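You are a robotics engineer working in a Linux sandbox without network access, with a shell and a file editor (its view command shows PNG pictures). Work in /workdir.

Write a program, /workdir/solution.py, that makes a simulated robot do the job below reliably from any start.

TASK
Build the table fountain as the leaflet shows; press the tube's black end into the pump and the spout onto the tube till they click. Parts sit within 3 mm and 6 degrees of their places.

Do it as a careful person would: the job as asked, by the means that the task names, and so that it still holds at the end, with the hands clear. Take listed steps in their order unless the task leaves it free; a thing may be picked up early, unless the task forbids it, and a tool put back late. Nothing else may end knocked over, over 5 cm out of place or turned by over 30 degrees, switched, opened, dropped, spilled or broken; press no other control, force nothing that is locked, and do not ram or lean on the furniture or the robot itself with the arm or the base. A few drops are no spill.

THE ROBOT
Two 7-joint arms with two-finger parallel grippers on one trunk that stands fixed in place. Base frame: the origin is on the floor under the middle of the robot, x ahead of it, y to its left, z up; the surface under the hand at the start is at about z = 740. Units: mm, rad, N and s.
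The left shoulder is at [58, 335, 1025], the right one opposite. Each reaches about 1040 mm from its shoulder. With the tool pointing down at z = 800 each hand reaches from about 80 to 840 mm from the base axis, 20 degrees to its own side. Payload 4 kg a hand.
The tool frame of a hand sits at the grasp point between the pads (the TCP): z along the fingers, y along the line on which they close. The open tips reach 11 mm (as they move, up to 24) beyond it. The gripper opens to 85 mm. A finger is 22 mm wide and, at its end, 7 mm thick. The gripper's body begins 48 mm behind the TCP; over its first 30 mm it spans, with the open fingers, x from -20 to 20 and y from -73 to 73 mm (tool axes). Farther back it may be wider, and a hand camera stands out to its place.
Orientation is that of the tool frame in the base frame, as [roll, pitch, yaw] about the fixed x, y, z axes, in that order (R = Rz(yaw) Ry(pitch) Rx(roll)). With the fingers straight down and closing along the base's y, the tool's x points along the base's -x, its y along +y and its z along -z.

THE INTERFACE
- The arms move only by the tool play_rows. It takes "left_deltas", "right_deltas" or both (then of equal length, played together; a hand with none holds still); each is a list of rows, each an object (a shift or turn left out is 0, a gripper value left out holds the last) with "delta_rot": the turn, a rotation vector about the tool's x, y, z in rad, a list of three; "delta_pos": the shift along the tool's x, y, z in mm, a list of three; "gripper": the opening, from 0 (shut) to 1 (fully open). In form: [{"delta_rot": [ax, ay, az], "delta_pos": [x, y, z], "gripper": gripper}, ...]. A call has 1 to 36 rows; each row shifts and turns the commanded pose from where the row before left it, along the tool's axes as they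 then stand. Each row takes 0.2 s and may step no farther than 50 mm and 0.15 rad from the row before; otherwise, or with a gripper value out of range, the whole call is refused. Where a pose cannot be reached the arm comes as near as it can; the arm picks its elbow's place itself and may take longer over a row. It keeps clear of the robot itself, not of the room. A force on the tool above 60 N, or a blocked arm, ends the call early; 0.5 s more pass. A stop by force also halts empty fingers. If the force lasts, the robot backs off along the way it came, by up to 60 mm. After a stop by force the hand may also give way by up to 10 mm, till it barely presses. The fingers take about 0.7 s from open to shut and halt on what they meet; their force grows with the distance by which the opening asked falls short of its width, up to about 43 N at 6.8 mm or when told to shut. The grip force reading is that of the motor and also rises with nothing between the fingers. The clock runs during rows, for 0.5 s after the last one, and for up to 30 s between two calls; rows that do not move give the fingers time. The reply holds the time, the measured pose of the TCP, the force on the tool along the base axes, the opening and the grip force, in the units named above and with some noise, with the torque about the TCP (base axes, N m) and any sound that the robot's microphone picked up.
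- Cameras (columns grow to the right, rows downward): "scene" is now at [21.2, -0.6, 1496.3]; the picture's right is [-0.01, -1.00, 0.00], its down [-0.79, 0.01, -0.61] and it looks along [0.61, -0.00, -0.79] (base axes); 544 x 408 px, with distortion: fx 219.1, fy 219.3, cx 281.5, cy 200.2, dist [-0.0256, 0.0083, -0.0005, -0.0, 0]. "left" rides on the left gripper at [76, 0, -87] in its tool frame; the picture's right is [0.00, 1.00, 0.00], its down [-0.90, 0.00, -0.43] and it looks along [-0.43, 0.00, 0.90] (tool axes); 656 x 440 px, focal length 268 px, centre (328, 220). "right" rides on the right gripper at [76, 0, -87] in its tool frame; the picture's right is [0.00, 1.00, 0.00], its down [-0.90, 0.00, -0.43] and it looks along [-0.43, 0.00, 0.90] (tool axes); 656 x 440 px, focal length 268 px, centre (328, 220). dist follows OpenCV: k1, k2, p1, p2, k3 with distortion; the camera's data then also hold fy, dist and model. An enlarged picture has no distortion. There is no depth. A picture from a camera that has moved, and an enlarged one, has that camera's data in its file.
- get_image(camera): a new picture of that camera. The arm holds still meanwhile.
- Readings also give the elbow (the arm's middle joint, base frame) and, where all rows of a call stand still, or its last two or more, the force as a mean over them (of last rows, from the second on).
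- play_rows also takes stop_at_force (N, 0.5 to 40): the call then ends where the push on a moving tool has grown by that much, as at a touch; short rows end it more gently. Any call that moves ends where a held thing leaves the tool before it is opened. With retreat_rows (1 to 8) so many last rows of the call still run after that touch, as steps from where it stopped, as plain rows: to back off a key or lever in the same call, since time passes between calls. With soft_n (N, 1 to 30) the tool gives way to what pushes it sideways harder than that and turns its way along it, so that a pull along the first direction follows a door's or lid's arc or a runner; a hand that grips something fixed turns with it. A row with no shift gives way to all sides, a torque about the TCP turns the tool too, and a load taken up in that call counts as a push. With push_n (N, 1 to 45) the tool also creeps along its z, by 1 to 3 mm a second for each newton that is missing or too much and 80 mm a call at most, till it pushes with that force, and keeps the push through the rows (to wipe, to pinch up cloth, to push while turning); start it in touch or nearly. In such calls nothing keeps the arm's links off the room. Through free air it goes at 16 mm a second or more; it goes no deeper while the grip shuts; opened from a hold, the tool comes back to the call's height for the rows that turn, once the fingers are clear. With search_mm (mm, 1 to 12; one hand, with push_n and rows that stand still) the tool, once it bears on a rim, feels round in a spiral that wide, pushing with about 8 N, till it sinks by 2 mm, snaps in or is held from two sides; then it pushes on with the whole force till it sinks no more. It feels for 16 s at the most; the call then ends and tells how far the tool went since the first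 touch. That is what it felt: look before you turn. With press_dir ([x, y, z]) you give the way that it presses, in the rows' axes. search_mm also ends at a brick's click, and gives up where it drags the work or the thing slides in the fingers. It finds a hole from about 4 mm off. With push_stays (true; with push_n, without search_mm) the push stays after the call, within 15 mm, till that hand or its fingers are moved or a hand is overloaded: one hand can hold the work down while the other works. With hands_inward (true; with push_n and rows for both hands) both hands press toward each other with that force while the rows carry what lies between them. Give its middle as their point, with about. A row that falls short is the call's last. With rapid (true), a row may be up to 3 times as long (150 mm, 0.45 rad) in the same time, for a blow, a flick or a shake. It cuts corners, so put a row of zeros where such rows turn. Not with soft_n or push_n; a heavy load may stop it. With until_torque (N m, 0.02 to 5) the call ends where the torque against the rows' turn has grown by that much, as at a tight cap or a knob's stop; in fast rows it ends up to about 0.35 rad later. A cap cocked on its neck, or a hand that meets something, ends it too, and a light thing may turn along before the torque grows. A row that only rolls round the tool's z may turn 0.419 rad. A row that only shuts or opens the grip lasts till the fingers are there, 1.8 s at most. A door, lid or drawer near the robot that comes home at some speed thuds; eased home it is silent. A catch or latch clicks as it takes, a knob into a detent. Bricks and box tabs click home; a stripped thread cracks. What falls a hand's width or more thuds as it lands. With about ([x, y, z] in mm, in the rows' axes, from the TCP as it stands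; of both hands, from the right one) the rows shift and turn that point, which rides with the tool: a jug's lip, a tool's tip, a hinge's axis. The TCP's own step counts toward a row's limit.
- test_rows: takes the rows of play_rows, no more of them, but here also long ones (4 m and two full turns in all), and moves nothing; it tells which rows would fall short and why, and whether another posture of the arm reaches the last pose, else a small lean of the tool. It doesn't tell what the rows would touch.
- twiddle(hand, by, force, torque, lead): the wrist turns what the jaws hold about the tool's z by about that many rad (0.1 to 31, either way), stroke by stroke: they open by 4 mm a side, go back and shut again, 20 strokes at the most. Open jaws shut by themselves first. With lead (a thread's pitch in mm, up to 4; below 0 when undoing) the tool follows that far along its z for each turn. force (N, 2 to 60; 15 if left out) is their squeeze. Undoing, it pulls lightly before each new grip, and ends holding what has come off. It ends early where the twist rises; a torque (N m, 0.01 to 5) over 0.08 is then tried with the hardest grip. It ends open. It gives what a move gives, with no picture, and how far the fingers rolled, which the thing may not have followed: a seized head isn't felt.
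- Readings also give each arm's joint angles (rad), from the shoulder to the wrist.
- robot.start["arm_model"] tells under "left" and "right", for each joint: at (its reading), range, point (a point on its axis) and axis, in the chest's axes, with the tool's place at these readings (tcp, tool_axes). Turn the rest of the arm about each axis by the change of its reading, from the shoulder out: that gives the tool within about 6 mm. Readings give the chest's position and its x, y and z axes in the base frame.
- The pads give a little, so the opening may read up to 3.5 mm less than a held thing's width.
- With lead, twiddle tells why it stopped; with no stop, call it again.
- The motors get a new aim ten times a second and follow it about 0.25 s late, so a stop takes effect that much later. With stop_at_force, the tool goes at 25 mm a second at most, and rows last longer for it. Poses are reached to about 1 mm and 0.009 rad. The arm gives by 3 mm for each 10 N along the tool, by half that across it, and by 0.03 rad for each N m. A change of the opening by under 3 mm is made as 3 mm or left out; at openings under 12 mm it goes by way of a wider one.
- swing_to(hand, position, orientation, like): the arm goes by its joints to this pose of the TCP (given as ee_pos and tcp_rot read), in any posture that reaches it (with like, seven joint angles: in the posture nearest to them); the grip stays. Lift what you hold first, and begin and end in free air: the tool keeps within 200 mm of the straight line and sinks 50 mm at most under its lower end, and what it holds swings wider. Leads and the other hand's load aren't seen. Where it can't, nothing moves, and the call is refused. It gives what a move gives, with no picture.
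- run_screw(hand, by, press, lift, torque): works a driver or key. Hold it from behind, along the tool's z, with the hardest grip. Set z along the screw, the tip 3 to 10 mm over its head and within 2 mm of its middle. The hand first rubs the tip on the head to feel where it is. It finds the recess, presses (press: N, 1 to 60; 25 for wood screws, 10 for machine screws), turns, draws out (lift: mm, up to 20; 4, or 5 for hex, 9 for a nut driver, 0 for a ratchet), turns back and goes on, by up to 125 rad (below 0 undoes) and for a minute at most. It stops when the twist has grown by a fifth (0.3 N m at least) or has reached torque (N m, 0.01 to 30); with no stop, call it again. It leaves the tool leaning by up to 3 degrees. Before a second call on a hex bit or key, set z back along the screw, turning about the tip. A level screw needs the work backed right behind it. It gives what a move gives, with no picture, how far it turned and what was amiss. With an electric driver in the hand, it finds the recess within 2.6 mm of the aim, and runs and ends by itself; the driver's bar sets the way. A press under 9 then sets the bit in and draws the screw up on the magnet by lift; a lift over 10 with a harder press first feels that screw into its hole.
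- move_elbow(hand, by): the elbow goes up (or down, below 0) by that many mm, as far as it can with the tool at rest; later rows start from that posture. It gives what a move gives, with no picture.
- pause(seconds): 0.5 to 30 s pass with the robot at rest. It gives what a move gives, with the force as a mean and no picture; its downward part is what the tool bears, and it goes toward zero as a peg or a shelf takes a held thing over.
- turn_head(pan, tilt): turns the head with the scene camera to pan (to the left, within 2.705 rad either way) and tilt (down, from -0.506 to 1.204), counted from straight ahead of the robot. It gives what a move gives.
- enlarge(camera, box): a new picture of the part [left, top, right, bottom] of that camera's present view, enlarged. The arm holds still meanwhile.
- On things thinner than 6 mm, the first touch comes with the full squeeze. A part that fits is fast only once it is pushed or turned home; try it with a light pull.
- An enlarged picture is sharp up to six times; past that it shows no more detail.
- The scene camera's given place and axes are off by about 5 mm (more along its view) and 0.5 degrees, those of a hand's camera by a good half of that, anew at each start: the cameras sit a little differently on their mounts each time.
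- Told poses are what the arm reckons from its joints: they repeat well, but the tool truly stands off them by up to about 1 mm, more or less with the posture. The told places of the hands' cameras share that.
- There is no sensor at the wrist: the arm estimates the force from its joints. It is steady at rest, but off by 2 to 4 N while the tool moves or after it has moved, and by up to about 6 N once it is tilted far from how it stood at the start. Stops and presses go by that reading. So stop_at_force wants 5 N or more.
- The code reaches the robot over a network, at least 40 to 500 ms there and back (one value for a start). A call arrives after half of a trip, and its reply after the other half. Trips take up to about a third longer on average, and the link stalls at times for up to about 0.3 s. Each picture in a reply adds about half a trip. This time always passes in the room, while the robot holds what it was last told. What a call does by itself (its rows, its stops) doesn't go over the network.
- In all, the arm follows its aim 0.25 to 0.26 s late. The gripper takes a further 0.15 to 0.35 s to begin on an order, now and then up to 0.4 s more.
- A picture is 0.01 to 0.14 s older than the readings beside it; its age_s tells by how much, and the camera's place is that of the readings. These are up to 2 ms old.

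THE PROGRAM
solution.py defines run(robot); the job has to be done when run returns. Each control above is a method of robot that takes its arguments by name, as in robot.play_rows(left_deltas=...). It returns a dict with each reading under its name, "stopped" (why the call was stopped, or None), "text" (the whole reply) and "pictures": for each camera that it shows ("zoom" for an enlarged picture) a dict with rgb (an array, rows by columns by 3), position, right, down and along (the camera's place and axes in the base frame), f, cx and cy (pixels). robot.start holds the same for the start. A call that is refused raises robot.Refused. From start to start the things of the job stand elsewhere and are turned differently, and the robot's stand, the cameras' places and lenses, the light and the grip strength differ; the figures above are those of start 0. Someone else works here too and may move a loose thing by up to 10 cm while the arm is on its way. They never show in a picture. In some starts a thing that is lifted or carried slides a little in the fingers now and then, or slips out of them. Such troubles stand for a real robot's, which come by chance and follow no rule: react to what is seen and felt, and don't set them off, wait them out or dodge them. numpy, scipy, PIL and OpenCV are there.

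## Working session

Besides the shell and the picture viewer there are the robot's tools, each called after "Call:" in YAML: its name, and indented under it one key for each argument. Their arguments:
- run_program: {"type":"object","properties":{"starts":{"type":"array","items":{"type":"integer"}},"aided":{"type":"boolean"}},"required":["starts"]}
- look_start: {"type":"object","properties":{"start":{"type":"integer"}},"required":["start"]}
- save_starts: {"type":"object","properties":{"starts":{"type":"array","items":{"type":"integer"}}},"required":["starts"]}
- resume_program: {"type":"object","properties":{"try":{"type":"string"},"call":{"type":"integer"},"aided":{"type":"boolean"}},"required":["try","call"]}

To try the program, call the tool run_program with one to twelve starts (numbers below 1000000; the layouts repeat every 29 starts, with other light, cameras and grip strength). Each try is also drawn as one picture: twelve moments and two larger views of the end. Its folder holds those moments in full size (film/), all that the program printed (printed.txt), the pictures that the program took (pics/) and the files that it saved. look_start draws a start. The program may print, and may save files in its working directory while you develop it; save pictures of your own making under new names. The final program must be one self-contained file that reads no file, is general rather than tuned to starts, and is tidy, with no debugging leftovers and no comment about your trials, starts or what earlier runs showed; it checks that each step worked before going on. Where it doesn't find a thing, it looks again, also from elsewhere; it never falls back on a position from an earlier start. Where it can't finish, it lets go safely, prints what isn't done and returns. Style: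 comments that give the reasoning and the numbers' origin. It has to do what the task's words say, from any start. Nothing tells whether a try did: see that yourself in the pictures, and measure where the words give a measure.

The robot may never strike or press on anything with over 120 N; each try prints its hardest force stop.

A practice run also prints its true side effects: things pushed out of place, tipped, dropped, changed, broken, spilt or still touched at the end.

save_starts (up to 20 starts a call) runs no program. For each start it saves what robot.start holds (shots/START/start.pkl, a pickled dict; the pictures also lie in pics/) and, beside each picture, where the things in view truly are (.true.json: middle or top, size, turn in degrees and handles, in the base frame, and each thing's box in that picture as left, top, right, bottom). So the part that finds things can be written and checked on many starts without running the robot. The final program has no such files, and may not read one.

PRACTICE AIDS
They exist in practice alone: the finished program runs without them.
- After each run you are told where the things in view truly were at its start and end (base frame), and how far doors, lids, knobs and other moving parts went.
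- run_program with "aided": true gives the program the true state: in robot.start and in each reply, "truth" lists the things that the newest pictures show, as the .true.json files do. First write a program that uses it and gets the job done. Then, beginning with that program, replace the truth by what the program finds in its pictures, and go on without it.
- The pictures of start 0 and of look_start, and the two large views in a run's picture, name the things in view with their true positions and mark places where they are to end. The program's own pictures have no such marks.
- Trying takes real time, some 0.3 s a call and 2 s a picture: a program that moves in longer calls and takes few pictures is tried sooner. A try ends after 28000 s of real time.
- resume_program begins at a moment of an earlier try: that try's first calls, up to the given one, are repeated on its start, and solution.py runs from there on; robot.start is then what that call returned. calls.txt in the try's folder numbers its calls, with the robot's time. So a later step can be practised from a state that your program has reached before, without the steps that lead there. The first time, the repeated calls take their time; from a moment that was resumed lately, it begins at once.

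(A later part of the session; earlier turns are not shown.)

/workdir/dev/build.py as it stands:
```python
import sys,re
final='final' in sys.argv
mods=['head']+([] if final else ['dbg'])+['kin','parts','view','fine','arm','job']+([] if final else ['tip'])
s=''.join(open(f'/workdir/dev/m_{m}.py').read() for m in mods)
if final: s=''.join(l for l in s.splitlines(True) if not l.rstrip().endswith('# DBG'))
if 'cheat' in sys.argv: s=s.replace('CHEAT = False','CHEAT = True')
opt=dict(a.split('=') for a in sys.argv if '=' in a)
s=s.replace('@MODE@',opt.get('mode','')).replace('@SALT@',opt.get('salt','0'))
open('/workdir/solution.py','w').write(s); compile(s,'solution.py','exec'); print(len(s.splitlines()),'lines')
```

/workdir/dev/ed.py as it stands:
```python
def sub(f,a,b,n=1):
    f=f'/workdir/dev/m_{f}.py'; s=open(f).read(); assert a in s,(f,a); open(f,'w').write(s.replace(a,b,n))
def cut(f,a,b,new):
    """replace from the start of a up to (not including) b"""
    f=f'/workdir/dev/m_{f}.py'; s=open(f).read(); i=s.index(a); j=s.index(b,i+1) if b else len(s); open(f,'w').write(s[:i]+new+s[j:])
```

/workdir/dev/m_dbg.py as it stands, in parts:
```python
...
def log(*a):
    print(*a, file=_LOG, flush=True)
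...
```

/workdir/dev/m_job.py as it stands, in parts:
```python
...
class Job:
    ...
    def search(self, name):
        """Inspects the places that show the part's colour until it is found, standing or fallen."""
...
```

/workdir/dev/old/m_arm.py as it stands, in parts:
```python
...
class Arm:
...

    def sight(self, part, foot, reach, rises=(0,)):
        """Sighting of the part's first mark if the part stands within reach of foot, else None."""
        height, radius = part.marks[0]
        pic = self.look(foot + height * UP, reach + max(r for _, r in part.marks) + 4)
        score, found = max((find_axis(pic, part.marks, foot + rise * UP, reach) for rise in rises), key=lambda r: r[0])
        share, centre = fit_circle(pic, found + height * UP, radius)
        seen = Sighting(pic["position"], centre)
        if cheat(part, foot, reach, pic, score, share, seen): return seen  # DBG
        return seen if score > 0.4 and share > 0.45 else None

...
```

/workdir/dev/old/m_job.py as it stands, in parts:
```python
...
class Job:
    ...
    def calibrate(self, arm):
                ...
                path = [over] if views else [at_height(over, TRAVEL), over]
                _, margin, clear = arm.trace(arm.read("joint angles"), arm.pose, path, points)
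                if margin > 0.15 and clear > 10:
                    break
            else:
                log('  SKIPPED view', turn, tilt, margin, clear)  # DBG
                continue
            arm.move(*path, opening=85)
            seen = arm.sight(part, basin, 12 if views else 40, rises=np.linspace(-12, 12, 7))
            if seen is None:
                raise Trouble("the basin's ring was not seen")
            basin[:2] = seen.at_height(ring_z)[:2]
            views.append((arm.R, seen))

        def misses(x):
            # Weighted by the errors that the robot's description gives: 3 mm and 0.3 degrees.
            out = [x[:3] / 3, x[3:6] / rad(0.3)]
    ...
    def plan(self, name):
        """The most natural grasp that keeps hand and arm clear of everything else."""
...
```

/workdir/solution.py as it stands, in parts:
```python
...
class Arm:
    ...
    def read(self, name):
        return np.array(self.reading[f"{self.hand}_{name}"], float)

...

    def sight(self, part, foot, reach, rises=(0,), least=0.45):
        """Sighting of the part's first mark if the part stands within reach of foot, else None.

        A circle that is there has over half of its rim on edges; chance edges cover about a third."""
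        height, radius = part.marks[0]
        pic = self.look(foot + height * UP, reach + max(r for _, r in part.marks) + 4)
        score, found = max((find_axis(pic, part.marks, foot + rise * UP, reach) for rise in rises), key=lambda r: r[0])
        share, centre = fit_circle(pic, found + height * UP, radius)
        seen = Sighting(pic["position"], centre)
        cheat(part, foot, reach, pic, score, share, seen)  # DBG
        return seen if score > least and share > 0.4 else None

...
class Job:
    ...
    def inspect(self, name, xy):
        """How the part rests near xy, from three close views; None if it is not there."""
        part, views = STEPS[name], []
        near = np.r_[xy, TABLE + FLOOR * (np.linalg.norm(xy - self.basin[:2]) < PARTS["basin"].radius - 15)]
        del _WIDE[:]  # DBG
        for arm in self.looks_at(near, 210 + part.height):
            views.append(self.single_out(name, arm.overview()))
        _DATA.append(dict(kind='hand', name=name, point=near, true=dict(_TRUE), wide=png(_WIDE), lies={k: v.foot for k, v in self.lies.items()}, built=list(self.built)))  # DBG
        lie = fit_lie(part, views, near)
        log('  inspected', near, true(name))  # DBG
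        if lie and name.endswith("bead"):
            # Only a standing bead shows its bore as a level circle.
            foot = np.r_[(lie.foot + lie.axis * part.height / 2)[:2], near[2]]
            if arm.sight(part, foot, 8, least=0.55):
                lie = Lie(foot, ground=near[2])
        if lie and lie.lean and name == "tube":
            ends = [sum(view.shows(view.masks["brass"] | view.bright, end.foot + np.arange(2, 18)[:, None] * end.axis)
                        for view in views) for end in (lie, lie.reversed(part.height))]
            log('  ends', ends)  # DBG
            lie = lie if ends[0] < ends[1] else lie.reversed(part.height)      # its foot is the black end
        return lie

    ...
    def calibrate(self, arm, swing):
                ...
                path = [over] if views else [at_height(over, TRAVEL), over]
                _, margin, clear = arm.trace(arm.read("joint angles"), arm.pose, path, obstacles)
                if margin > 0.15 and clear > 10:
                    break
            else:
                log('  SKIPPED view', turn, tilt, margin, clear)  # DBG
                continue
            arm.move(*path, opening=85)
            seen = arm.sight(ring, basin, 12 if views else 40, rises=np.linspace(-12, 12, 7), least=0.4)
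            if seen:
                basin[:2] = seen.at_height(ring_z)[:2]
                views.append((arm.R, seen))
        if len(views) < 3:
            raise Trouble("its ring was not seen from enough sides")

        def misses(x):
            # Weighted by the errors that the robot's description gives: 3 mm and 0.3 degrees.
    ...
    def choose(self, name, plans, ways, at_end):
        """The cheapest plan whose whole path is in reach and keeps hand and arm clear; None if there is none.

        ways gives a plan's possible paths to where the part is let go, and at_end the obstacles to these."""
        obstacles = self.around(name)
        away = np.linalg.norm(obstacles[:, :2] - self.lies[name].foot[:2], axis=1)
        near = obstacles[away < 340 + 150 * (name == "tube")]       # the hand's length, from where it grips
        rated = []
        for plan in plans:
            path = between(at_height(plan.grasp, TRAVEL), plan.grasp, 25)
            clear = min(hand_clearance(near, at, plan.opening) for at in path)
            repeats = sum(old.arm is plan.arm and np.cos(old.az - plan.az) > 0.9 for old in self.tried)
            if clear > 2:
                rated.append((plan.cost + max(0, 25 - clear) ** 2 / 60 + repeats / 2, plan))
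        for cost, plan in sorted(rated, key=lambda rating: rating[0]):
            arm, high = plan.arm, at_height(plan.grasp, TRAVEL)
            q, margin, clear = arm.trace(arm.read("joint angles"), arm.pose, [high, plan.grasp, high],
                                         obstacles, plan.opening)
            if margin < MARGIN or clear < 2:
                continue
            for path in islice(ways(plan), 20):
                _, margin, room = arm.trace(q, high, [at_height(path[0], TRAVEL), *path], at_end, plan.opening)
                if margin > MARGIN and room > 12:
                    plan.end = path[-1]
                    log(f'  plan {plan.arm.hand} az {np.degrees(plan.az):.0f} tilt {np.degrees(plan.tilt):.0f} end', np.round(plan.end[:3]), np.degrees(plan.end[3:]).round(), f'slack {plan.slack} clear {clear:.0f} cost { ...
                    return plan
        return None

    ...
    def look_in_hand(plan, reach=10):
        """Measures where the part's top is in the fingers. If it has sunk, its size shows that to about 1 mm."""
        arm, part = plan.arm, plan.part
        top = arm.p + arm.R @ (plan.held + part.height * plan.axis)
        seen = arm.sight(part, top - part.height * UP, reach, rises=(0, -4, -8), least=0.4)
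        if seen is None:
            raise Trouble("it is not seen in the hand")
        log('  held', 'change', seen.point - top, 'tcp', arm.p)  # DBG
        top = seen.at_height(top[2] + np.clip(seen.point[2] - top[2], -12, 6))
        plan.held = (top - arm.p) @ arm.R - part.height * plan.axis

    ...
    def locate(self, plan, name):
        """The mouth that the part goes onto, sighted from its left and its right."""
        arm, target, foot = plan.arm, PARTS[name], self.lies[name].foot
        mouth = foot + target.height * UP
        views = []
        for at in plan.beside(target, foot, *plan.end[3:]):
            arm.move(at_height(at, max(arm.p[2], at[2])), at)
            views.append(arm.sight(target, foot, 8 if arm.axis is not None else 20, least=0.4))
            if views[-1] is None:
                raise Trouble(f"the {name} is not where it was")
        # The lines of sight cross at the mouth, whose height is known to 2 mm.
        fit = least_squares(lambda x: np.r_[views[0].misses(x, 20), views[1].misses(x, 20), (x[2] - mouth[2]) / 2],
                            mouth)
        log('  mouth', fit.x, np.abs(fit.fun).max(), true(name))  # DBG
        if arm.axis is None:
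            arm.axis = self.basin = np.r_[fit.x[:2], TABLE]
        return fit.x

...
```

```bash
cd /workdir && cat > /tmp/t7.py <<'E'
import glob,re,numpy as np,collections
R=collections.defaultdict(list)
for f in glob.glob('/workdir/runs/0[12]*/log.txt'):
    if int(f.split('/')[-2][:3])<13: continue
    for l in open(f):
        m=re.search(r'sight#\d+ (.*) score (\S+) share (\S+) \[(.*?)\] dz (\S+) TRUE \[(.*?)\] z \[(.*?)\] tilt (\d+)',l)
        if not m: continue
        p=[float(v) for v in m.group(4).split()]; t=[float(v) for v in m.group(6).split(',')]
        R[m.group(1)].append((float(m.group(2)),float(m.group(3)),np.hypot(p[0]-t[0],p[1]-t[1]),int(m.group(8)),f.split('/')[-2]))
for k,w in R.items():
    v=np.array([x[:4] for x in w]); good=(v[:,2]<4)&((v[:,3]<10)|(v[:,3]>170)); s=v[:,0]+v[:,1]
    print(k.ljust(12),good.sum(),'good',np.sort(s[good])[:6].round(2),'| bad',(~good).sum(),np.sort(s[~good&(s<1.6)])[-6:].round(2))
    for x,g,t in zip(w,good,s):
        if (g and t<1.2) or (not g and 1.0<t<1.6 and k!='ring'): print('     ',g,np.round(x[:4],2),x[4])
E
python3 /tmp/t7.py
```

```text
ring         514 good [1.67 1.68 1.71 1.72 1.73 1.73] | bad 58 []
pump         293 good [1.51 1.52 1.53 1.53 1.54 1.55] | bad 4 [0.49 0.58 0.63 0.74]
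tube         615 good [1.09 1.21 1.3  1.35 1.37 1.38] | bad 11 [0.67 0.83 0.97 1.33 1.39 1.49]
      False [ 0.65  0.74 21.05 12.  ] 018_start2
      False [ 0.81  0.68 19.17 12.  ] 018_start2
      True [0.47 0.62 0.51 7.  ] 018_start2
      False [0.89 0.44 7.04 4.  ] 018_start14
cover        162 good [1.79 1.79 1.79 1.8  1.8  1.81] | bad 0 []
large dish   144 good [1.59 1.61 1.61 1.65 1.66 1.66] | bad 0 []
white bead   170 good [1.24 1.29 1.32 1.32 1.32 1.36] | bad 11 [0.66 0.73 0.78 0.78 0.81 0.86]
middle dish  134 good [1.86 1.86 1.87 1.87 1.88 1.88] | bad 1 [0.64]
brown bead   152 good [1.41 1.5  1.55 1.6  1.63 1.64] | bad 15 [0.83 0.84 0.86 0.87 0.88 0.97]
small dish   125 good [1.31 1.55 1.6  1.61 1.62 1.63] | bad 3 [0.68]
blue bead    141 good [1.56 1.56 1.58 1.6  1.6  1.6 ] | bad 11 [0.75 0.76 0.77 0.82 0.82 0.92]
spout        135 good [1.4  1.47 1.5  1.52 1.54 1.56] | bad 1 [0.96]
basin        53 good [1.73 1.73 1.73 1.75 1.76 1.76] | bad 7 []
```

```bash
cd /workdir && cat > /tmp/e.py <<'E'
exec(open('/workdir/dev/ed.py').read())
sub('arm','rises=(0,), least=0.45):','rises=(0,)):')
sub('arm','''        A circle that is there has over half of its rim on edges; chance edges cover about a third."""''','''        By either measure, well over half of a true circle lies on edges, and less than half of a chance one."""''')
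sub('arm','return seen if score > least and share > 0.4 else None','return seen if (score + share) / 2 > 0.54 else None')
sub('job','arm.sight(part, foot, 8, least=0.55)','arm.sight(part, foot, 8)')
sub('job','rises=np.linspace(-12, 12, 7), least=0.4)','rises=np.linspace(-12, 12, 7))')
sub('job','rises=(0, -4, -8), least=0.4)','rises=(0, -4, -8))')
sub('job','is not None else 20, least=0.4)','is not None else 20)')
E
python3 /tmp/e.py; python3 dev/build.py final; grep -n least= solution.py; awk 'length>120{print FNR": "$0}' solution.py; python3 - <<'E'
import ast,builtins,re
src=open('/workdir/solution.py').read(); t=ast.parse(src)
# crude unused / undefined name check
defs=set(); 
for n in ast.walk(t):
    if isinstance(n,(ast.FunctionDef,ast.ClassDef)): defs.add(n.name)
    if isinstance(n,ast.Name) and isinstance(n.ctx,ast.Store): defs.add(n.id)
    if isinstance(n,ast.arg): defs.add(n.arg)
    if isinstance(n,ast.alias): defs.add((n.asname or n.name).split('.')[0])
    if isinstance(n,ast.ExceptHandler) and n.name: defs.add(n.name)
used={n.id for n in ast.walk(t) if isinstance(n,ast.Name) and isinstance(n.ctx,ast.Load)}
attrs={n.attr for n in ast.walk(t) if isinstance(n,ast.Attribute) and isinstance(n.ctx,ast.Load)}
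print('undefined',used-defs-set(dir(builtins)))
print('unused',defs-used-attrs)
print('attrs set, never read',{n.attr for n in ast.walk(t) if isinstance(n,ast.Attribute) and isinstance(n.ctx,ast.Store)}-attrs)
for f in ast.walk(t):
    if isinstance(f,ast.FunctionDef):
        st={n.id for n in ast.walk(f) if isinstance(n,ast.Name) and isinstance(n.ctx,ast.Store)}|{a.arg for a in f.args.args}
        ld={n.id for n in ast.walk(f) if isinstance(n,ast.Name) and isinstance(n.ctx,ast.Load)}
        if st-ld-{'_','self'}: print(f.name,st-ld-{'_','self'})
E
```

```text
1266 lines
undefined set()
unused {'__init__', '_', 'run'}
attrs set, never read set()
choose {'cost'}
```

```bash
cd /workdir && sed -n '690,900p' solution.py
```

```text
ATTEMPTS = 8                # for each part; a fallen one can need three: to turn it, to stand it up, to build it in
TOUCH = 7                   # N; the force reading is off by up to 6 N
MARGIN = 0.12               # rad that a planned path keeps from the joints' limits, for the model's error
REACH = 960.0               # on the table, seen from above: 1040 mm from a shoulder 285 mm higher, less a margin


@dataclass
class Plan:
    """How a hand takes a part, and the pose at which it is to let it go."""
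    arm: Arm
    part: Part
    lie: Lie
    az: float
    tilt: float
    end_tilt: float
    cost: float
    slack: float = 20.0         # the fingers open this much wider than the part
    lower: float = 0.0          # a fallen part is gripped this far below its waist
    end: np.ndarray = None
    held: np.ndarray = None     # the part's foot in the tool frame, once it has been gripped
    axis: np.ndarray = None     # and the direction of its axis

    @property
    def width(self):
        return self.part.waist[1] if self.lie.lean else self.part.width

    @property
    def opening(self):
        return min(self.width + self.slack, 85)

    @property
    def grasp(self):
        """Has the part between the outer halves of the pads, and the hand clear of what it rests on."""
        lie, depth = self.lie, hand_depth(self.tilt, self.width)
        if not lie.lean:
            back = 6 if self.width < 15 else 14 * np.sin(self.tilt)
            return pose(lie.foot, lie.foot[2] + self.part.low + depth, self.az, self.tilt, back)
        waist = lie.foot + (self.part.waist[0] - self.lower) * lie.axis
        back = max(finger_reach(self.width) - 11, (lie.ground + depth - waist[2]) / np.cos(self.tilt))
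        return np.r_[waist - back * tool_axes(self.az, self.tilt)[:, 2], self.az, self.tilt]

    def in_tool(self, points):
        return (points - self.grasp[:3]) @ tool_axes(self.az, self.tilt)

    @property
    def hold(self):
        return self.in_tool(self.lie.foot) if self.held is None else self.held

    def placing(self, foot, az, tilt):
        """The pose that has the part's foot there."""
        return np.r_[foot - tool_axes(az, tilt) @ self.hold, az, tilt]

    def beside(self, target, foot, az, tilt):
        """Two poses, left and right of the target's mouth, from which the camera sees it past the held part."""
        R = tool_axes(az, tilt)
        lift = 55 if target is PARTS["ring"] else 25    # clear of the basin's rim, or just of the mouth
        eye = R @ (self.arm.camera - self.hold)         # from the part's foot
        poses = []
        for way in (heading(az + rad(50)), heading(az - rad(50))):
            # The part moves aside until its outline, and the fingers', pass the mouth by 10 mm.
            offsets = []
            for height, radius in (*(disc for disc in self.part.discs if disc[0] < 100), (-(R @ self.hold)[2], 30)):
                scale = (eye[2] + lift) / (eye[2] - height)
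                offsets.append((1 - scale) * eye * [1, 1, 0] + (radius * scale + target.marks[0][1] + 10) * way)
            poses.append(self.placing(foot + (target.height + lift) * UP - offsets[np.argmax(offsets @ way)], az, tilt))
        return poses


class Job:
    def __init__(self, robot):
        self.robot = robot
        self.arms = [Arm(robot, "left"), Arm(robot, "right")]
        self.built = []
        self.lies = {}                                  # how each thing rests
        self.doubted = []                               # places where the present part only seemed to stand
        self.tried = []                                 # plans for the present part that failed
        self.bias = np.zeros(3)                         # what the scene camera's place is off by
        self.basin = self.view = self.clutter = None

    # Looking over the table

    def park(self):
        for arm in self.arms:
            arm.park()

    def scene_view(self):
        self.park()
        pic = self.robot.get_image(camera="scene")["pictures"]["scene"]
        tiles = []
        for sides in ((-60, 580), (-640, 60)):          # in two halves, each of which can be enlarged twice as much
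            corners = project(pic, [[x, y, TABLE] for x in (270, 1120) for y in sides])
            box = np.clip([corners.min(0), corners.max(0)], 0, pic["rgb"].shape[1::-1])
            reply = self.robot.enlarge(camera="scene", box=box.ravel().tolist())
            tile = reply["pictures"]["zoom"]
            tiles.append(dict(tile, position=tile["position"] + self.bias))
        return Overview(tiles)

    def seat(self, name):
        return self.basin + (FLOOR + STEPS[name].seat) * UP

    def skin(self, name):
        return PARTS[name].skin(self.lies[name])

    def survey(self, wanted=None, wrong=()):
        """Finds everything anew, since things may have been moved; the wanted part not at the wrong places."""
        self.view, self.lies = self.scene_view(), {}
        for name in sorted(SEARCH_ORDER, key=lambda name: name not in self.built):
            xy = None if name in self.built else self.view.find(PARTS[name], wrong if name == wanted else ())
            if name in self.built:
                self.lies[name] = Lie(self.seat(name))
            elif name == "basin":
                self.follow_basin(xy)
            elif xy is not None:
                self.lies[name] = Lie(np.r_[xy, TABLE + IN_BLOCK * (name == "tube")])
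            if name in self.lies:
                self.view.claim(self.skin(name))
        self.clutter = self.view.clutter()

    def follow_basin(self, xy):
        """The hands' measure of the basin stands unless the scene camera, good to 8 mm, shows it elsewhere."""
        if xy is None and self.basin is None:
            raise Trouble("it was not found")
        if self.basin is None or (xy is not None and np.linalg.norm(xy - self.basin[:2]) > 18):
            self.basin = np.r_[xy, TABLE]
            for arm in self.arms:
                arm.axis = None
        self.lies.update({name: Lie(self.seat(name)) for name in self.built},
                         basin=Lie(self.basin), ring=Lie(self.basin))

    def obstacles(self, *without):
        return np.vstack([self.clutter] + [self.skin(name) for name in self.lies if name not in without])

    def looks_at(self, point, distance):
        """Takes a hand to the left of a place, to its near side and to its right, and yields it at each."""
        self.park()
        obstacles = self.obstacles()
        arms = sorted(self.arms, key=lambda arm: arm.distance(point))
        sights = np.array([(-0.22, 0.32, 0.92), (-0.1, 0, 1), (-0.22, -0.32, 0.92)])    # these pass over the fingers
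        for tilt, further, arm in product(rad([15, 30, 45]), (0, 80, 160), arms):
            az = arm.bearing(point)
            path = [np.r_[point - tool_axes(az, tilt) @ (arm.camera + (distance + further) * way), az, tilt]
                    for way in sights]
            high = at_height(path[0], max(path[0][2], TRAVEL))
            _, margin, clear = arm.trace(arm.read("joint angles"), arm.pose, [high, *path], obstacles)
            if margin > MARGIN and clear > 25:
                arm.move(high, opening=85)
                for at in path:
                    arm.move(at)
                    yield arm
                return

    def single_out(self, name, view):
        """Claims in the view whatever could be taken for the part."""
        view.open = view.seen.copy()
        for other in self.lies:
            if other != name and (other in (*self.built, "ring") or PARTS[other].colour == PARTS[name].colour):
                view.claim(self.skin(other))
        return view

    def inspect(self, name, xy):
        """How the part rests near xy, from three close views; None if it is not there."""
        part, views = STEPS[name], []
        near = np.r_[xy, TABLE + FLOOR * (np.linalg.norm(xy - self.basin[:2]) < PARTS["basin"].radius - 15)]
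        for arm in self.looks_at(near, 210 + part.height):
            views.append(self.single_out(name, arm.overview()))
        lie = fit_lie(part, views, near)
        if lie and name.endswith("bead"):
            # Only a standing bead shows its bore as a level circle.
            foot = np.r_[(lie.foot + lie.axis * part.height / 2)[:2], near[2]]
            if arm.sight(part, foot, 8):
                lie = Lie(foot, ground=near[2])
        if lie and lie.lean and name == "tube":
            ends = [sum(view.shows(view.masks["brass"] | view.bright, end.foot + np.arange(2, 18)[:, None] * end.axis)
                        for view in views) for end in (lie, lie.reversed(part.height))]
            lie = lie if ends[0] < ends[1] else lie.reversed(part.height)      # its foot is the black end
        return lie

    def viewpoints(self):
        """The scene camera's view, then the hands' views of what the basin and tall things hide from it."""
        yield self.view
        for aside in (220, -220):
            yield from [arm.overview() for arm in self.looks_at(self.basin + [60, aside, 0], 420)]

    def search(self, name):
        """Inspects the places that show the part's colour until it is found, standing or fallen."""
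        part, done = STEPS[name], []
        last = self.tried[-1].lie.foot[:2] if self.tried else self.basin[:2]
        for view in self.viewpoints():
            # No silhouette has more area than this, and its middle is about the part's radius above the table.
            middles = [patch.mean(0) for patch in self.single_out(name, view).patches(part)
                       if len(patch) * CELL ** 2 < 5 * part.radius * max(part.radius, part.height)]
            places = [xy + (view.eye[:2] - xy) * part.radius / (view.eye[2] - TABLE)
                      for xy in middles if view.at(view.top, xy)]
            places = [xy for xy in places if min(arm.distance(xy) for arm in self.arms) < REACH]
            places.sort(key=lambda xy: np.linalg.norm(xy - last))
            for xy in places[:3]:
                if all(np.linalg.norm(xy - other) > 20 for other in done):
                    done.append(xy)
                    with suppress(Trouble):
                        if lie := self.inspect(name, xy):
                            return lie
            if name in self.lies:
                return None         # the survey's place is still to be tried

    # Calibration

    def calibrate(self, arm, swing):
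        """Finds the hand camera's true place on the hand from views of the basin's ring."""
        ring, basin = PARTS["ring"], self.basin.copy()
        ring_z = TABLE + ring.height
        views, obstacles = [], self.obstacles()
```

```bash
cd /workdir && cat > /tmp/e.py <<'E'
exec(open('/workdir/dev/ed.py').read())
sub('job','for cost, plan in sorted(rated','for _, plan in sorted(rated')
sub('job',' clear {clear:.0f} cost {cost:.1f}',' clear {clear:.0f} cost {plan.cost:.1f}')
E
python3 /tmp/e.py; python3 dev/build.py final; grep -c "DBG\|open(\|pickle" solution.py; cp solution.py dev/old/final_v1.py
```

```text
1266 lines
0
```

Call:
run_program:
  starts: [41,42,43,44,45,46,47,48,58,59,60,61]

```text
start 41: the program ran to its end; ended at 473 s after 279 calls; force stops 0; side effects: none; picture: runs/021_start41/film.png
truly, at the start (base frame, mm): cordless fountain pump middle [405.0, 156.0, 761.0], turned -47.0 degrees; pump cover middle [698.0, 402.0, 774.0], turned 144.0 degrees; large fountain dish middle [577.0, -286.0, 753.0], turned -60.0 degrees; white glazed bead middle [491.0, 100.0, 752.0], turned 31.0 degrees; middle fountain dish middle [747.0, -157.0, 753.0], turned -89.0 degrees; brown glazed bead middle [477.0, 38.0, 752.0], turned -104.0 degrees; small fountain dish middle [781.0, 208.0, 753.0], turned -104.0 degrees; blue glazed bead middle [503.0, 279.0, 752.0], turned 122.0 degrees; brass riser tube middle [668.0, 236.0, 847.0], turned 116.0 degrees; bud spout middle [710.0, -288.0, 758.0], turned 1.0 degrees; middle mould piece middle [620.0, -458.0, 779.0], turned 80.0 degrees; fountain basin middle [680.0, 20.0, 765.0], turned -90.0 degrees; tube block middle [668.0, 236.0, 757.0], turned -64.0 degrees; keyed mould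 end middle [580.0, -552.0, 779.0], turned -80.0 degrees
truly, at the end (base frame, mm): cordless fountain pump middle [680.0, 20.0, 770.0], turned -88.0 degrees; pump cover middle [681.0, 20.0, 783.0], turned 111.0 degrees; large fountain dish middle [680.0, 21.0, 830.0], turned -26.0 degrees; white glazed bead middle [681.0, 20.0, 855.0], turned 80.0 degrees; middle fountain dish middle [680.0, 20.0, 880.0], turned -84.0 degrees; brown glazed bead middle [681.0, 20.0, 905.0], turned -116.0 degrees; small fountain dish middle [681.0, 21.0, 930.0], turned -122.0 degrees; blue glazed bead middle [681.0, 21.0, 955.0], turned 81.0 degrees; brass riser tube middle [680.0, 20.0, 880.0], turned 74.0 degrees; bud spout middle [680.0, 20.0, 988.0], turned 26.0 degrees; keyed mould end middle [580.0, -552.0, 779.0], turned -80.0 degrees; middle mould piece middle [620.0, -458.0, 779.0], turned 80.0 degrees; slip funnel middle [575.0, -675.0, 769.0], turned -90.0 degrees; socketed mould end middle [700.0, -545.0, 779.0], turned -102.0 degrees
The fountain is built.

start 42: the program ran to its end; ended at 493 s after 275 calls; force stops 0; side effects: none; picture: runs/021_start42/film.png
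truly, at the start (base frame, mm): cordless fountain pump middle [388.0, 320.0, 761.0], turned -24.0 degrees; pump cover middle [589.0, 182.0, 774.0], turned 10.0 degrees; large fountain dish middle [578.0, -268.0, 753.0], turned -89.0 degrees; white glazed bead middle [337.0, 97.0, 752.0], turned 46.0 degrees; middle fountain dish middle [725.0, -216.0, 753.0], turned -88.0 degrees; brown glazed bead middle [445.0, 202.0, 752.0], turned 166.0 degrees; small fountain dish middle [725.0, 129.0, 753.0], turned -85.0 degrees; blue glazed bead middle [585.0, 275.0, 752.0], turned -149.0 degrees; brass riser tube middle [708.0, 230.0, 847.0], turned 96.0 degrees; bud spout middle [401.0, -144.0, 758.0], turned 13.0 degrees; fountain basin middle [630.0, -30.0, 765.0], turned -90.0 degrees; tube block middle [708.0, 230.0, 757.0], turned -84.0 degrees
truly, at the end (base frame, mm): cordless fountain pump middle [631.0, -30.0, 770.0], turned -132.0 degrees; pump cover middle [631.0, -30.0, 783.0], turned -9.0 degrees; large fountain dish middle [631.0, -29.0, 830.0], turned -52.0 degrees; white glazed bead middle [630.0, -30.0, 855.0], turned -34.0 degrees; middle fountain dish middle [630.0, -30.0, 880.0], turned -83.0 degrees; brown glazed bead middle [631.0, -30.0, 905.0], turned 137.0 degrees; small fountain dish middle [630.0, -30.0, 930.0], turned -56.0 degrees; blue glazed bead middle [631.0, -30.0, 955.0], turned -175.0 degrees; brass riser tube middle [631.0, -30.0, 880.0], turned 48.0 degrees; bud spout middle [631.0, -30.0, 988.0], turned 2.0 degrees; middle mould piece middle [570.0, -508.0, 779.0], turned 80.0 degrees; keyed mould end middle [530.0, -602.0, 779.0], turned -80.0 degrees; socketed mould end middle [650.0, -595.0, 779.0], turned -102.0 degrees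; slip funnel middle [525.0, -725.0, 769.0], turned -90.0 degrees
The fountain is built.

start 43: the program ran to its end; ended at 449 s after 276 calls; force stops 0; side effects: none; picture: runs/021_start43/film.png
truly, at the start (base frame, mm): cordless fountain pump middle [485.0, -154.0, 761.0], turned 98.0 degrees; pump cover middle [755.0, 325.0, 774.0], turned -153.0 degrees; large fountain dish middle [594.0, -338.0, 753.0], turned -176.0 degrees; white glazed bead middle [484.0, 152.0, 752.0], turned -10.0 degrees; middle fountain dish middle [750.0, -235.0, 753.0], turned -82.0 degrees; brown glazed bead middle [540.0, 298.0, 752.0], turned -128.0 degrees; small fountain dish middle [745.0, 162.0, 753.0], turned -117.0 degrees; blue glazed bead middle [524.0, 204.0, 752.0], turned 87.0 degrees; brass riser tube middle [640.0, 219.0, 847.0], turned 76.0 degrees; bud spout middle [501.0, -40.0, 758.0], turned -129.0 degrees; middle mould piece middle [620.0, -508.0, 779.0], turned 80.0 degrees; tube block middle [640.0, 219.0, 757.0], turned -104.0 degrees; fountain basin middle [680.0, -30.0, 765.0], turned -90.0 degrees; keyed mould end middle [581.0, -601.0, 779.0], turned -80.0 degrees
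truly, at the end (base frame, mm): cordless fountain pump middle [681.0, -30.0, 770.0], turned 103.0 degrees; pump cover middle [681.0, -31.0, 783.0], turned 173.0 degrees; large fountain dish middle [681.0, -29.0, 830.0], turned -149.0 degrees; white glazed bead middle [681.0, -29.0, 855.0], turned -33.0 degrees; middle fountain dish middle [681.0, -29.0, 880.0], turned -65.0 degrees; brown glazed bead middle [681.0, -30.0, 905.0], turned -174.0 degrees; small fountain dish middle [680.0, -29.0, 930.0], turned -134.0 degrees; blue glazed bead middle [681.0, -30.0, 955.0], turned 74.0 degrees; brass riser tube middle [681.0, -30.0, 880.0], turned 58.0 degrees; bud spout middle [681.0, -30.0, 988.0], turned -136.0 degrees; keyed mould end middle [581.0, -601.0, 779.0], turned -80.0 degrees; middle mould piece middle [620.0, -508.0, 779.0], turned 80.0 degrees
truly, parts that move: door lever turns from 0 (shut) to 40 (open) degrees: -0 at the start, -0 to -0 on the way, -0 at the end
The fountain is built.

start 44: the program ran to its end; ended at 461 s after 286 calls; force stops 0; side effects: none; picture: runs/021_start44/film.png
truly, at the start (base frame, mm): cordless fountain pump middle [450.0, 58.0, 761.0], turned 72.0 degrees; pump cover middle [734.0, 339.0, 774.0], turned 40.0 degrees; large fountain dish middle [553.0, -266.0, 753.0], turned -88.0 degrees; white glazed bead middle [577.0, 257.0, 752.0], turned -71.0 degrees; middle fountain dish middle [716.0, -227.0, 753.0], turned -88.0 degrees; brown glazed bead middle [459.0, 207.0, 752.0], turned -110.0 degrees; small fountain dish middle [750.0, 120.0, 753.0], turned -90.0 degrees; blue glazed bead middle [351.0, 179.0, 752.0], turned -42.0 degrees; brass riser tube middle [709.0, 224.0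, 847.0], turned 79.0 degrees; bud spout middle [352.0, -86.0, 758.0], turned 166.0 degrees; fountain basin middle [630.0, -30.0, 765.0], turned -90.0 degrees; tube block middle [709.0, 224.0, 757.0], turned -101.0 degrees
truly, at the end (base frame, mm): cordless fountain pump middle [631.0, -30.0, 770.0], turned 74.0 degrees; pump cover middle [631.0, -31.0, 783.0], turned 6.0 degrees; large fountain dish middle [631.0, -29.0, 830.0], turned -38.0 degrees; white glazed bead middle [631.0, -30.0, 855.0], turned -105.0 degrees; middle fountain dish middle [631.0, -30.0, 880.0], turned -70.0 degrees; brown glazed bead middle [631.0, -30.0, 905.0], turned -123.0 degrees; small fountain dish middle [631.0, -31.0, 930.0], turned -70.0 degrees; blue glazed bead middle [631.0, -30.0, 955.0], turned -90.0 degrees; brass riser tube middle [631.0, -30.0, 880.0], turned 54.0 degrees; bud spout middle [631.0, -30.0, 988.0], turned -172.0 degrees; middle mould piece middle [570.0, -508.0, 779.0], turned 80.0 degrees; keyed mould end middle [530.0, -602.0, 779.0], turned -80.0 degrees; socketed mould end middle [650.0, -595.0, 779.0], turned -102.0 degrees; slip funnel middle [525.0, -725.0, 769.0], turned -90.0 degrees
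truly, parts that move: door lever turns from 0 (shut) to 40 (open) degrees: -0 at the start, -0 to -0 on the way, -0 at the end
The fountain is built.

start 45: the program ran to its end; ended at 502 s after 294 calls; force stops 0; side effects: none; picture: runs/021_start45/film.png
truly, at the start (base frame, mm): cordless fountain pump middle [380.0, 202.0, 761.0], turned -59.0 degrees; pump cover middle [589.0, 194.0, 774.0], turned 120.0 degrees; large fountain dish middle [595.0, -255.0, 753.0], turned -90.0 degrees; white glazed bead middle [601.0, 300.0, 752.0], turned 99.0 degrees; middle fountain dish middle [735.0, -205.0, 753.0], turned -90.0 degrees; brown glazed bead middle [546.0, 301.0, 752.0], turned 167.0 degrees; small fountain dish middle [708.0, 133.0, 753.0], turned -93.0 degrees; blue glazed bead middle [487.0, 223.0, 752.0], turned 89.0 degrees; brass riser tube middle [711.0, 251.0, 847.0], turned 77.0 degrees; bud spout middle [450.0, -172.0, 758.0], turned -60.0 degrees; fountain basin middle [630.0, -30.0, 765.0], turned -90.0 degrees; middle mould piece middle [570.0, -508.0, 779.0], turned 80.0 degrees; tube block middle [711.0, 251.0, 757.0], turned -103.0 degrees; keyed mould end middle [530.0, -602.0, 779.0], turned -80.0 degrees
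truly, at the end (base frame, mm): cordless fountain pump middle [631.0, -30.0, 770.0], turned -90.0 degrees; pump cover middle [631.0, -31.0, 783.0], turned 103.0 degrees; large fountain dish middle [631.0, -29.0, 830.0], turned -71.0 degrees; white glazed bead middle [631.0, -30.0, 855.0], turned 34.0 degrees; middle fountain dish middle [631.0, -30.0, 880.0], turned -56.0 degrees; brown glazed bead middle [631.0, -29.0, 905.0], turned 116.0 degrees; small fountain dish middle [632.0, -30.0, 930.0], turned -69.0 degrees; blue glazed bead middle [632.0, -29.0, 955.0], turned 40.0 degrees; brass riser tube middle [631.0, -30.0, 880.0], turned 24.0 degrees; bud spout middle [631.0, -30.0, 988.0], turned -54.0 degrees; middle mould piece middle [570.0, -508.0, 779.0], turned 80.0 degrees; keyed mould end middle [530.0, -602.0, 779.0], turned -80.0 degrees; socketed mould end middle [650.0, -595.0, 779.0], turned -102.0 degrees; slip funnel middle [525.0, -725.0, 769.0], turned -90.0 degrees
middle dish: it does not stand where it seemed to
The fountain is built.

start 46: the program ran to its end; ended at 476 s after 319 calls; force stops 0; side effects: none; picture: runs/021_start46/film.png
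truly, at the start (base frame, mm): cordless fountain pump middle [802.0, 182.0, 761.0], turned -6.0 degrees; pump cover middle [477.0, -1.0, 774.0], turned -46.0 degrees; large fountain dish middle [564.0, -290.0, 753.0], turned -3.0 degrees; white glazed bead middle [606.0, 322.0, 752.0], turned 51.0 degrees; middle fountain dish middle [738.0, -304.0, 753.0], turned -81.0 degrees; brown glazed bead middle [516.0, 108.0, 752.0], turned 45.0 degrees; small fountain dish middle [751.0, 305.0, 753.0], turned -169.0 degrees; blue glazed bead middle [588.0, 243.0, 752.0], turned 161.0 degrees; brass riser tube middle [661.0, 158.0, 847.0], turned 82.0 degrees; bud spout middle [520.0, -145.0, 758.0], turned 40.0 degrees; fountain basin middle [680.0, -80.0, 765.0], turned -90.0 degrees; tube block middle [661.0, 158.0, 757.0], turned -98.0 degrees
truly, at the end (base frame, mm): cordless fountain pump middle [681.0, -80.0, 770.0], turned -19.0 degrees; pump cover middle [682.0, -81.0, 783.0], turned -80.0 degrees; large fountain dish middle [682.0, -79.0, 830.0], turned 35.0 degrees; white glazed bead middle [682.0, -80.0, 855.0], turned 13.0 degrees; middle fountain dish middle [682.0, -80.0, 880.0], turned -61.0 degrees; brown glazed bead middle [682.0, -81.0, 905.0], turned 29.0 degrees; small fountain dish middle [682.0, -80.0, 930.0], turned 164.0 degrees; blue glazed bead middle [682.0, -80.0, 955.0], turned 138.0 degrees; brass riser tube middle [681.0, -80.0, 880.0], turned 66.0 degrees; bud spout middle [681.0, -80.0, 988.0], turned 36.0 degrees; middle mould piece middle [620.0, -558.0, 779.0], turned 80.0 degrees; keyed mould end middle [580.0, -652.0, 779.0], turned -80.0 degrees
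truly, parts that move: door lever turns from 0 (shut) to 40 (open) degrees: -0 at the start, -0 to -0 on the way, -0 at the end
The fountain is built.

start 47: the program ran to its end; ended at 525 s after 298 calls; force stops 0; side effects: none; picture: runs/021_start47/film.png
truly, at the start (base frame, mm): cordless fountain pump middle [703.0, 334.0, 761.0], turned -129.0 degrees; pump cover middle [849.0, 188.0, 774.0], turned 93.0 degrees; large fountain dish middle [528.0, -292.0, 753.0], turned -83.0 degrees; white glazed bead middle [568.0, 184.0, 752.0], turned -79.0 degrees; middle fountain dish middle [708.0, -319.0, 753.0], turned -85.0 degrees; brown glazed bead middle [776.0, 314.0, 752.0], turned 34.0 degrees; small fountain dish middle [768.0, 89.0, 753.0], turned -89.0 degrees; blue glazed bead middle [503.0, 118.0, 752.0], turned 166.0 degrees; brass riser tube middle [682.0, 189.0, 847.0], turned 54.0 degrees; bud spout middle [523.0, -53.0, 758.0], turned -78.0 degrees; fountain basin middle [680.0, -80.0, 765.0], turned -90.0 degrees; tube block middle [682.0, 189.0, 757.0], turned -126.0 degrees
truly, at the end (base frame, mm): cordless fountain pump middle [681.0, -80.0, 770.0], turned -139.0 degrees; pump cover middle [682.0, -80.0, 783.0], turned 73.0 degrees; large fountain dish middle [680.0, -79.0, 830.0], turned -1.0 degrees; white glazed bead middle [681.0, -80.0, 855.0], turned -75.0 degrees; middle fountain dish middle [681.0, -80.0, 880.0], turned -64.0 degrees; brown glazed bead middle [681.0, -80.0, 905.0], turned 3.0 degrees; small fountain dish middle [681.0, -79.0, 930.0], turned -100.0 degrees; blue glazed bead middle [681.0, -80.0, 955.0], turned 158.0 degrees; brass riser tube middle [681.0, -80.0, 880.0], turned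 39.0 degrees; bud spout middle [681.0, -80.0, 988.0], turned -56.0 degrees; middle mould piece middle [620.0, -558.0, 779.0], turned 80.0 degrees; keyed mould end middle [580.0, -652.0, 779.0], turned -80.0 degrees
truly, parts that move: door lever turns from 0 (shut) to 40 (open) degrees: -0 at the start, -0 to -0 on the way, -0 at the end
pump: it does not stand where it seemed to
The fountain is built.

start 48: the program ran to its end; ended at 548 s after 283 calls; force stops 0; side effects: none; picture: runs/021_start48/film.png
truly, at the start (base frame, mm): cordless fountain pump middle [872.0, 197.0, 761.0], turned 7.0 degrees; pump cover middle [659.0, 356.0, 774.0], turned -106.0 degrees; large fountain dish middle [454.0, -256.0, 753.0], turned -166.0 degrees; white glazed bead middle [396.0, 148.0, 752.0], turned -21.0 degrees; middle fountain dish middle [639.0, -310.0, 753.0], turned 84.0 degrees; brown glazed bead middle [535.0, 271.0, 752.0], turned -64.0 degrees; small fountain dish middle [620.0, 162.0, 753.0], turned -171.0 degrees; blue glazed bead middle [394.0, -47.0, 752.0], turned -158.0 degrees; brass riser tube middle [679.0, 254.0, 847.0], turned 91.0 degrees; bud spout middle [457.0, -132.0, 758.0], turned -7.0 degrees; middle mould piece middle [570.0, -508.0, 779.0], turned 80.0 degrees; fountain basin middle [630.0, -30.0, 765.0], turned -90.0 degrees; tube block middle [679.0, 254.0, 757.0], turned -89.0 degrees
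truly, at the end (base frame, mm): cordless fountain pump middle [631.0, -30.0, 770.0], turned -25.0 degrees; pump cover middle [632.0, -30.0, 783.0], turned -144.0 degrees; large fountain dish middle [631.0, -29.0, 830.0], turned 116.0 degrees; white glazed bead middle [631.0, -31.0, 855.0], turned 0.0 degrees; middle fountain dish middle [630.0, -29.0, 880.0], turned 108.0 degrees; brown glazed bead middle [630.0, -30.0, 905.0], turned -8.0 degrees; small fountain dish middle [631.0, -30.0, 930.0], turned 171.0 degrees; blue glazed bead middle [631.0, -30.0, 955.0], turned -141.0 degrees; brass riser tube middle [631.0, -30.0, 880.0], turned 44.0 degrees; bud spout middle [631.0, -30.0, 988.0], turned 14.0 degrees; middle mould piece middle [570.0, -508.0, 779.0], turned 80.0 degrees; keyed mould end middle [531.0, -601.0, 779.0], turned -80.0 degrees; socketed mould end middle [650.0, -595.0, 779.0], turned -102.0 degrees; slip funnel middle [525.0, -725.0, 769.0], turned -90.0 degrees
brown bead: it does not stand where it seemed to
The fountain is built.

start 58: the program ran to its end; ended at 510 s after 300 calls; force stops 0; side effects: none; picture: runs/021_start58/film.png
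truly, at the start (base frame, mm): cordless fountain pump middle [470.0, 157.0, 761.0], turned 94.0 degrees; pump cover middle [652.0, 216.0, 774.0], turned -85.0 degrees; large fountain dish middle [511.0, -250.0, 753.0], turned -100.0 degrees; white glazed bead middle [493.0, 45.0, 752.0], turned -11.0 degrees; middle fountain dish middle [706.0, -194.0, 753.0], turned -85.0 degrees; brown glazed bead middle [907.0, 270.0, 752.0], turned -127.0 degrees; small fountain dish middle [747.0, 180.0, 753.0], turned -90.0 degrees; blue glazed bead middle [574.0, 413.0, 752.0], turned 9.0 degrees; brass riser tube middle [748.0, 299.0, 847.0], turned 112.0 degrees; bud spout middle [414.0, 21.0, 758.0], turned -133.0 degrees; fountain basin middle [680.0, 20.0, 765.0], turned -90.0 degrees; middle mould piece middle [620.0, -458.0, 779.0], turned 80.0 degrees; keyed mould end middle [580.0, -551.0, 779.0], turned -80.0 degrees
truly, at the end (base frame, mm): cordless fountain pump middle [681.0, 20.0, 770.0], turned 90.0 degrees; pump cover middle [680.0, 19.0, 783.0], turned -53.0 degrees; large fountain dish middle [681.0, 20.0, 830.0], turned -79.0 degrees; white glazed bead middle [681.0, 20.0, 855.0], turned 45.0 degrees; middle fountain dish middle [681.0, 20.0, 880.0], turned -69.0 degrees; brown glazed bead middle [681.0, 19.0, 905.0], turned -102.0 degrees; small fountain dish middle [681.0, 20.0, 930.0], turned -64.0 degrees; blue glazed bead middle [681.0, 19.0, 955.0], turned -27.0 degrees; brass riser tube middle [681.0, 20.0, 880.0], turned 86.0 degrees; bud spout middle [681.0, 20.0, 988.0], turned -124.0 degrees; keyed mould end middle [580.0, -551.0, 779.0], turned -80.0 degrees; middle mould piece middle [620.0, -458.0, 779.0], turned 80.0 degrees; slip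 funnel middle [575.0, -675.0, 769.0], turned -90.0 degrees; socketed mould end middle [700.0, -545.0, 779.0], turned -102.0 degrees
truly, parts that move: door lever turns from 0 (shut) to 40 (open) degrees: -0 at the start, -0 to -0 on the way, -0 at the end
cover: stopped in row 4 (left hand): the held thing left the tool; the commanded pose is now the measured one
The fountain is built.

start 59: the program ran to its end; ended at 476 s after 266 calls; force stops 0; side effects: none; picture: runs/021_start59/film.png
truly, at the start (base frame, mm): cordless fountain pump middle [574.0, 361.0, 761.0], turned 140.0 degrees; pump cover middle [642.0, 253.0, 774.0], turned 64.0 degrees; large fountain dish middle [549.0, -258.0, 753.0], turned -52.0 degrees; white glazed bead middle [755.0, 502.0, 752.0], turned 87.0 degrees; middle fountain dish middle [724.0, -156.0, 753.0], turned -95.0 degrees; brown glazed bead middle [480.0, 309.0, 752.0], turned -123.0 degrees; small fountain dish middle [750.0, 220.0, 753.0], turned -90.0 degrees; blue glazed bead middle [418.0, 146.0, 752.0], turned 39.0 degrees; brass riser tube middle [765.0, 328.0, 847.0], turned 109.0 degrees; bud spout middle [420.0, 48.0, 758.0], turned 64.0 degrees; fountain basin middle [630.0, 70.0, 765.0], turned -90.0 degrees; middle mould piece middle [570.0, -408.0, 779.0], turned 80.0 degrees; tube block middle [765.0, 328.0, 757.0], turned -71.0 degrees; keyed mould end middle [530.0, -501.0, 779.0], turned -80.0 degrees
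truly, at the end (base frame, mm): cordless fountain pump middle [630.0, 71.0, 770.0], turned 111.0 degrees; pump cover middle [630.0, 70.0, 783.0], turned 46.0 degrees; large fountain dish middle [630.0, 72.0, 830.0], turned 5.0 degrees; white glazed bead middle [631.0, 71.0, 855.0], turned 48.0 degrees; middle fountain dish middle [630.0, 72.0, 880.0], turned -75.0 degrees; brown glazed bead middle [630.0, 71.0, 905.0], turned -75.0 degrees; small fountain dish middle [630.0, 71.0, 930.0], turned -145.0 degrees; blue glazed bead middle [631.0, 71.0, 955.0], turned 43.0 degrees; brass riser tube middle [630.0, 71.0, 880.0], turned 59.0 degrees; bud spout middle [630.0, 71.0, 988.0], turned 52.0 degrees; keyed mould end middle [530.0, -501.0, 779.0], turned -80.0 degrees; middle mould piece middle [570.0, -408.0, 779.0], turned 80.0 degrees; slip funnel middle [525.0, -625.0, 769.0], turned -90.0 degrees; socketed mould end middle [650.0, -495.0, 779.0], turned -102.0 degrees; slip funnel middle [525.0, -671.0, 769.0], turned -90.0 degrees; slip funnel middle [525.0, -717.0, 769.0], turned -90.0 degrees
truly, parts that move: door lever turns from 0 (shut) to 40 (open) degrees: -0 at the start, -0 to -0 on the way, -0 at the end
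The fountain is built.

start 60: the program ran to its end; ended at 547 s after 283 calls; force stops 0; side effects: none; picture: runs/021_start60/film.png
truly, at the start (base frame, mm): cordless fountain pump middle [455.0, 60.0, 761.0], turned -174.0 degrees; pump cover middle [621.0, 239.0, 774.0], turned 95.0 degrees; large fountain dish middle [563.0, -288.0, 753.0], turned 165.0 degrees; white glazed bead middle [891.0, 268.0, 752.0], turned -26.0 degrees; middle fountain dish middle [725.0, -225.0, 753.0], turned -92.0 degrees; brown glazed bead middle [555.0, 130.0, 752.0], turned 35.0 degrees; small fountain dish middle [636.0, 132.0, 753.0], turned -93.0 degrees; blue glazed bead middle [398.0, 166.0, 752.0], turned -3.0 degrees; brass riser tube middle [722.0, 276.0, 847.0], turned 89.0 degrees; bud spout middle [436.0, -26.0, 758.0], turned -79.0 degrees; fountain basin middle [630.0, -30.0, 765.0], turned -90.0 degrees; tube block middle [722.0, 276.0, 757.0], turned -91.0 degrees; middle mould piece middle [570.0, -508.0, 779.0], turned 80.0 degrees
truly, at the end (base frame, mm): cordless fountain pump middle [631.0, -30.0, 770.0], turned -132.0 degrees; pump cover middle [630.0, -30.0, 783.0], turned 79.0 degrees; large fountain dish middle [631.0, -31.0, 830.0], turned 140.0 degrees; white glazed bead middle [630.0, -30.0, 855.0], turned -34.0 degrees; middle fountain dish middle [631.0, -29.0, 880.0], turned -74.0 degrees; brown glazed bead middle [630.0, -30.0, 905.0], turned 25.0 degrees; small fountain dish middle [630.0, -30.0, 930.0], turned -56.0 degrees; blue glazed bead middle [630.0, -30.0, 955.0], turned 3.0 degrees; brass riser tube middle [631.0, -30.0, 880.0], turned 64.0 degrees; bud spout middle [631.0, -30.0, 988.0], turned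 -90.0 degrees; middle mould piece middle [570.0, -508.0, 779.0], turned 80.0 degrees; keyed mould end middle [530.0, -602.0, 779.0], turned -80.0 degrees; socketed mould end middle [650.0, -595.0, 779.0], turned -102.0 degrees; slip funnel middle [525.0, -725.0, 769.0], turned -90.0 degrees
truly, parts that move: door lever turns from 0 (shut) to 40 (open) degrees: -0 at the start, -0 to -0 on the way, -0 at the end
pump: it does not stand where it seemed to
The fountain is built.

start 61: the program ran to its end; ended at 542 s after 318 calls; force stops 0; side effects: none; picture: runs/021_start61/film.png
truly, at the start (base frame, mm): cordless fountain pump middle [473.0, -82.0, 761.0], turned -100.0 degrees; pump cover middle [651.0, 128.0, 774.0], turned -70.0 degrees; large fountain dish middle [600.0, -377.0, 753.0], turned -88.0 degrees; white glazed bead middle [735.0, 167.0, 752.0], turned 1.0 degrees; middle fountain dish middle [770.0, -297.0, 753.0], turned -73.0 degrees; brown glazed bead middle [721.0, 308.0, 752.0], turned 149.0 degrees; small fountain dish middle [867.0, 228.0, 753.0], turned -19.0 degrees; blue glazed bead middle [523.0, 151.0, 752.0], turned -114.0 degrees; brass riser tube middle [743.0, 232.0, 847.0], turned 98.0 degrees; bud spout middle [422.0, -227.0, 758.0], turned -121.0 degrees; fountain basin middle [680.0, -80.0, 765.0], turned -90.0 degrees; middle mould piece middle [620.0, -558.0, 779.0], turned 80.0 degrees
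truly, at the end (base frame, mm): pump cover middle [680.0, -79.0, 783.0], turned -91.0 degrees; large fountain dish middle [681.0, -79.0, 830.0], turned -61.0 degrees; middle fountain dish middle [681.0, -80.0, 880.0], turned -42.0 degrees; small fountain dish middle [681.0, -80.0, 930.0], turned -56.0 degrees; blue glazed bead middle [681.0, -79.0, 955.0], turned -127.0 degrees; brass riser tube middle [681.0, -79.0, 880.0], turned 48.0 degrees; bud spout middle [681.0, -79.0, 988.0], turned -95.0 degrees; middle mould piece middle [620.0, -558.0, 779.0], turned 80.0 degrees; keyed mould end middle [581.0, -651.0, 779.0], turned -80.0 degrees
truly, parts that move: door lever turns from 0 (shut) to 40 (open) degrees: -0 at the start, -0 to -0 on the way, -0 at the end
middle dish: stopped in row 5 (right hand): the held thing left the tool; the commanded pose is now the measured one
small dish: stopped in row 7 (left hand): the held thing left the tool; the commanded pose is now the measured one
The fountain is built.
```

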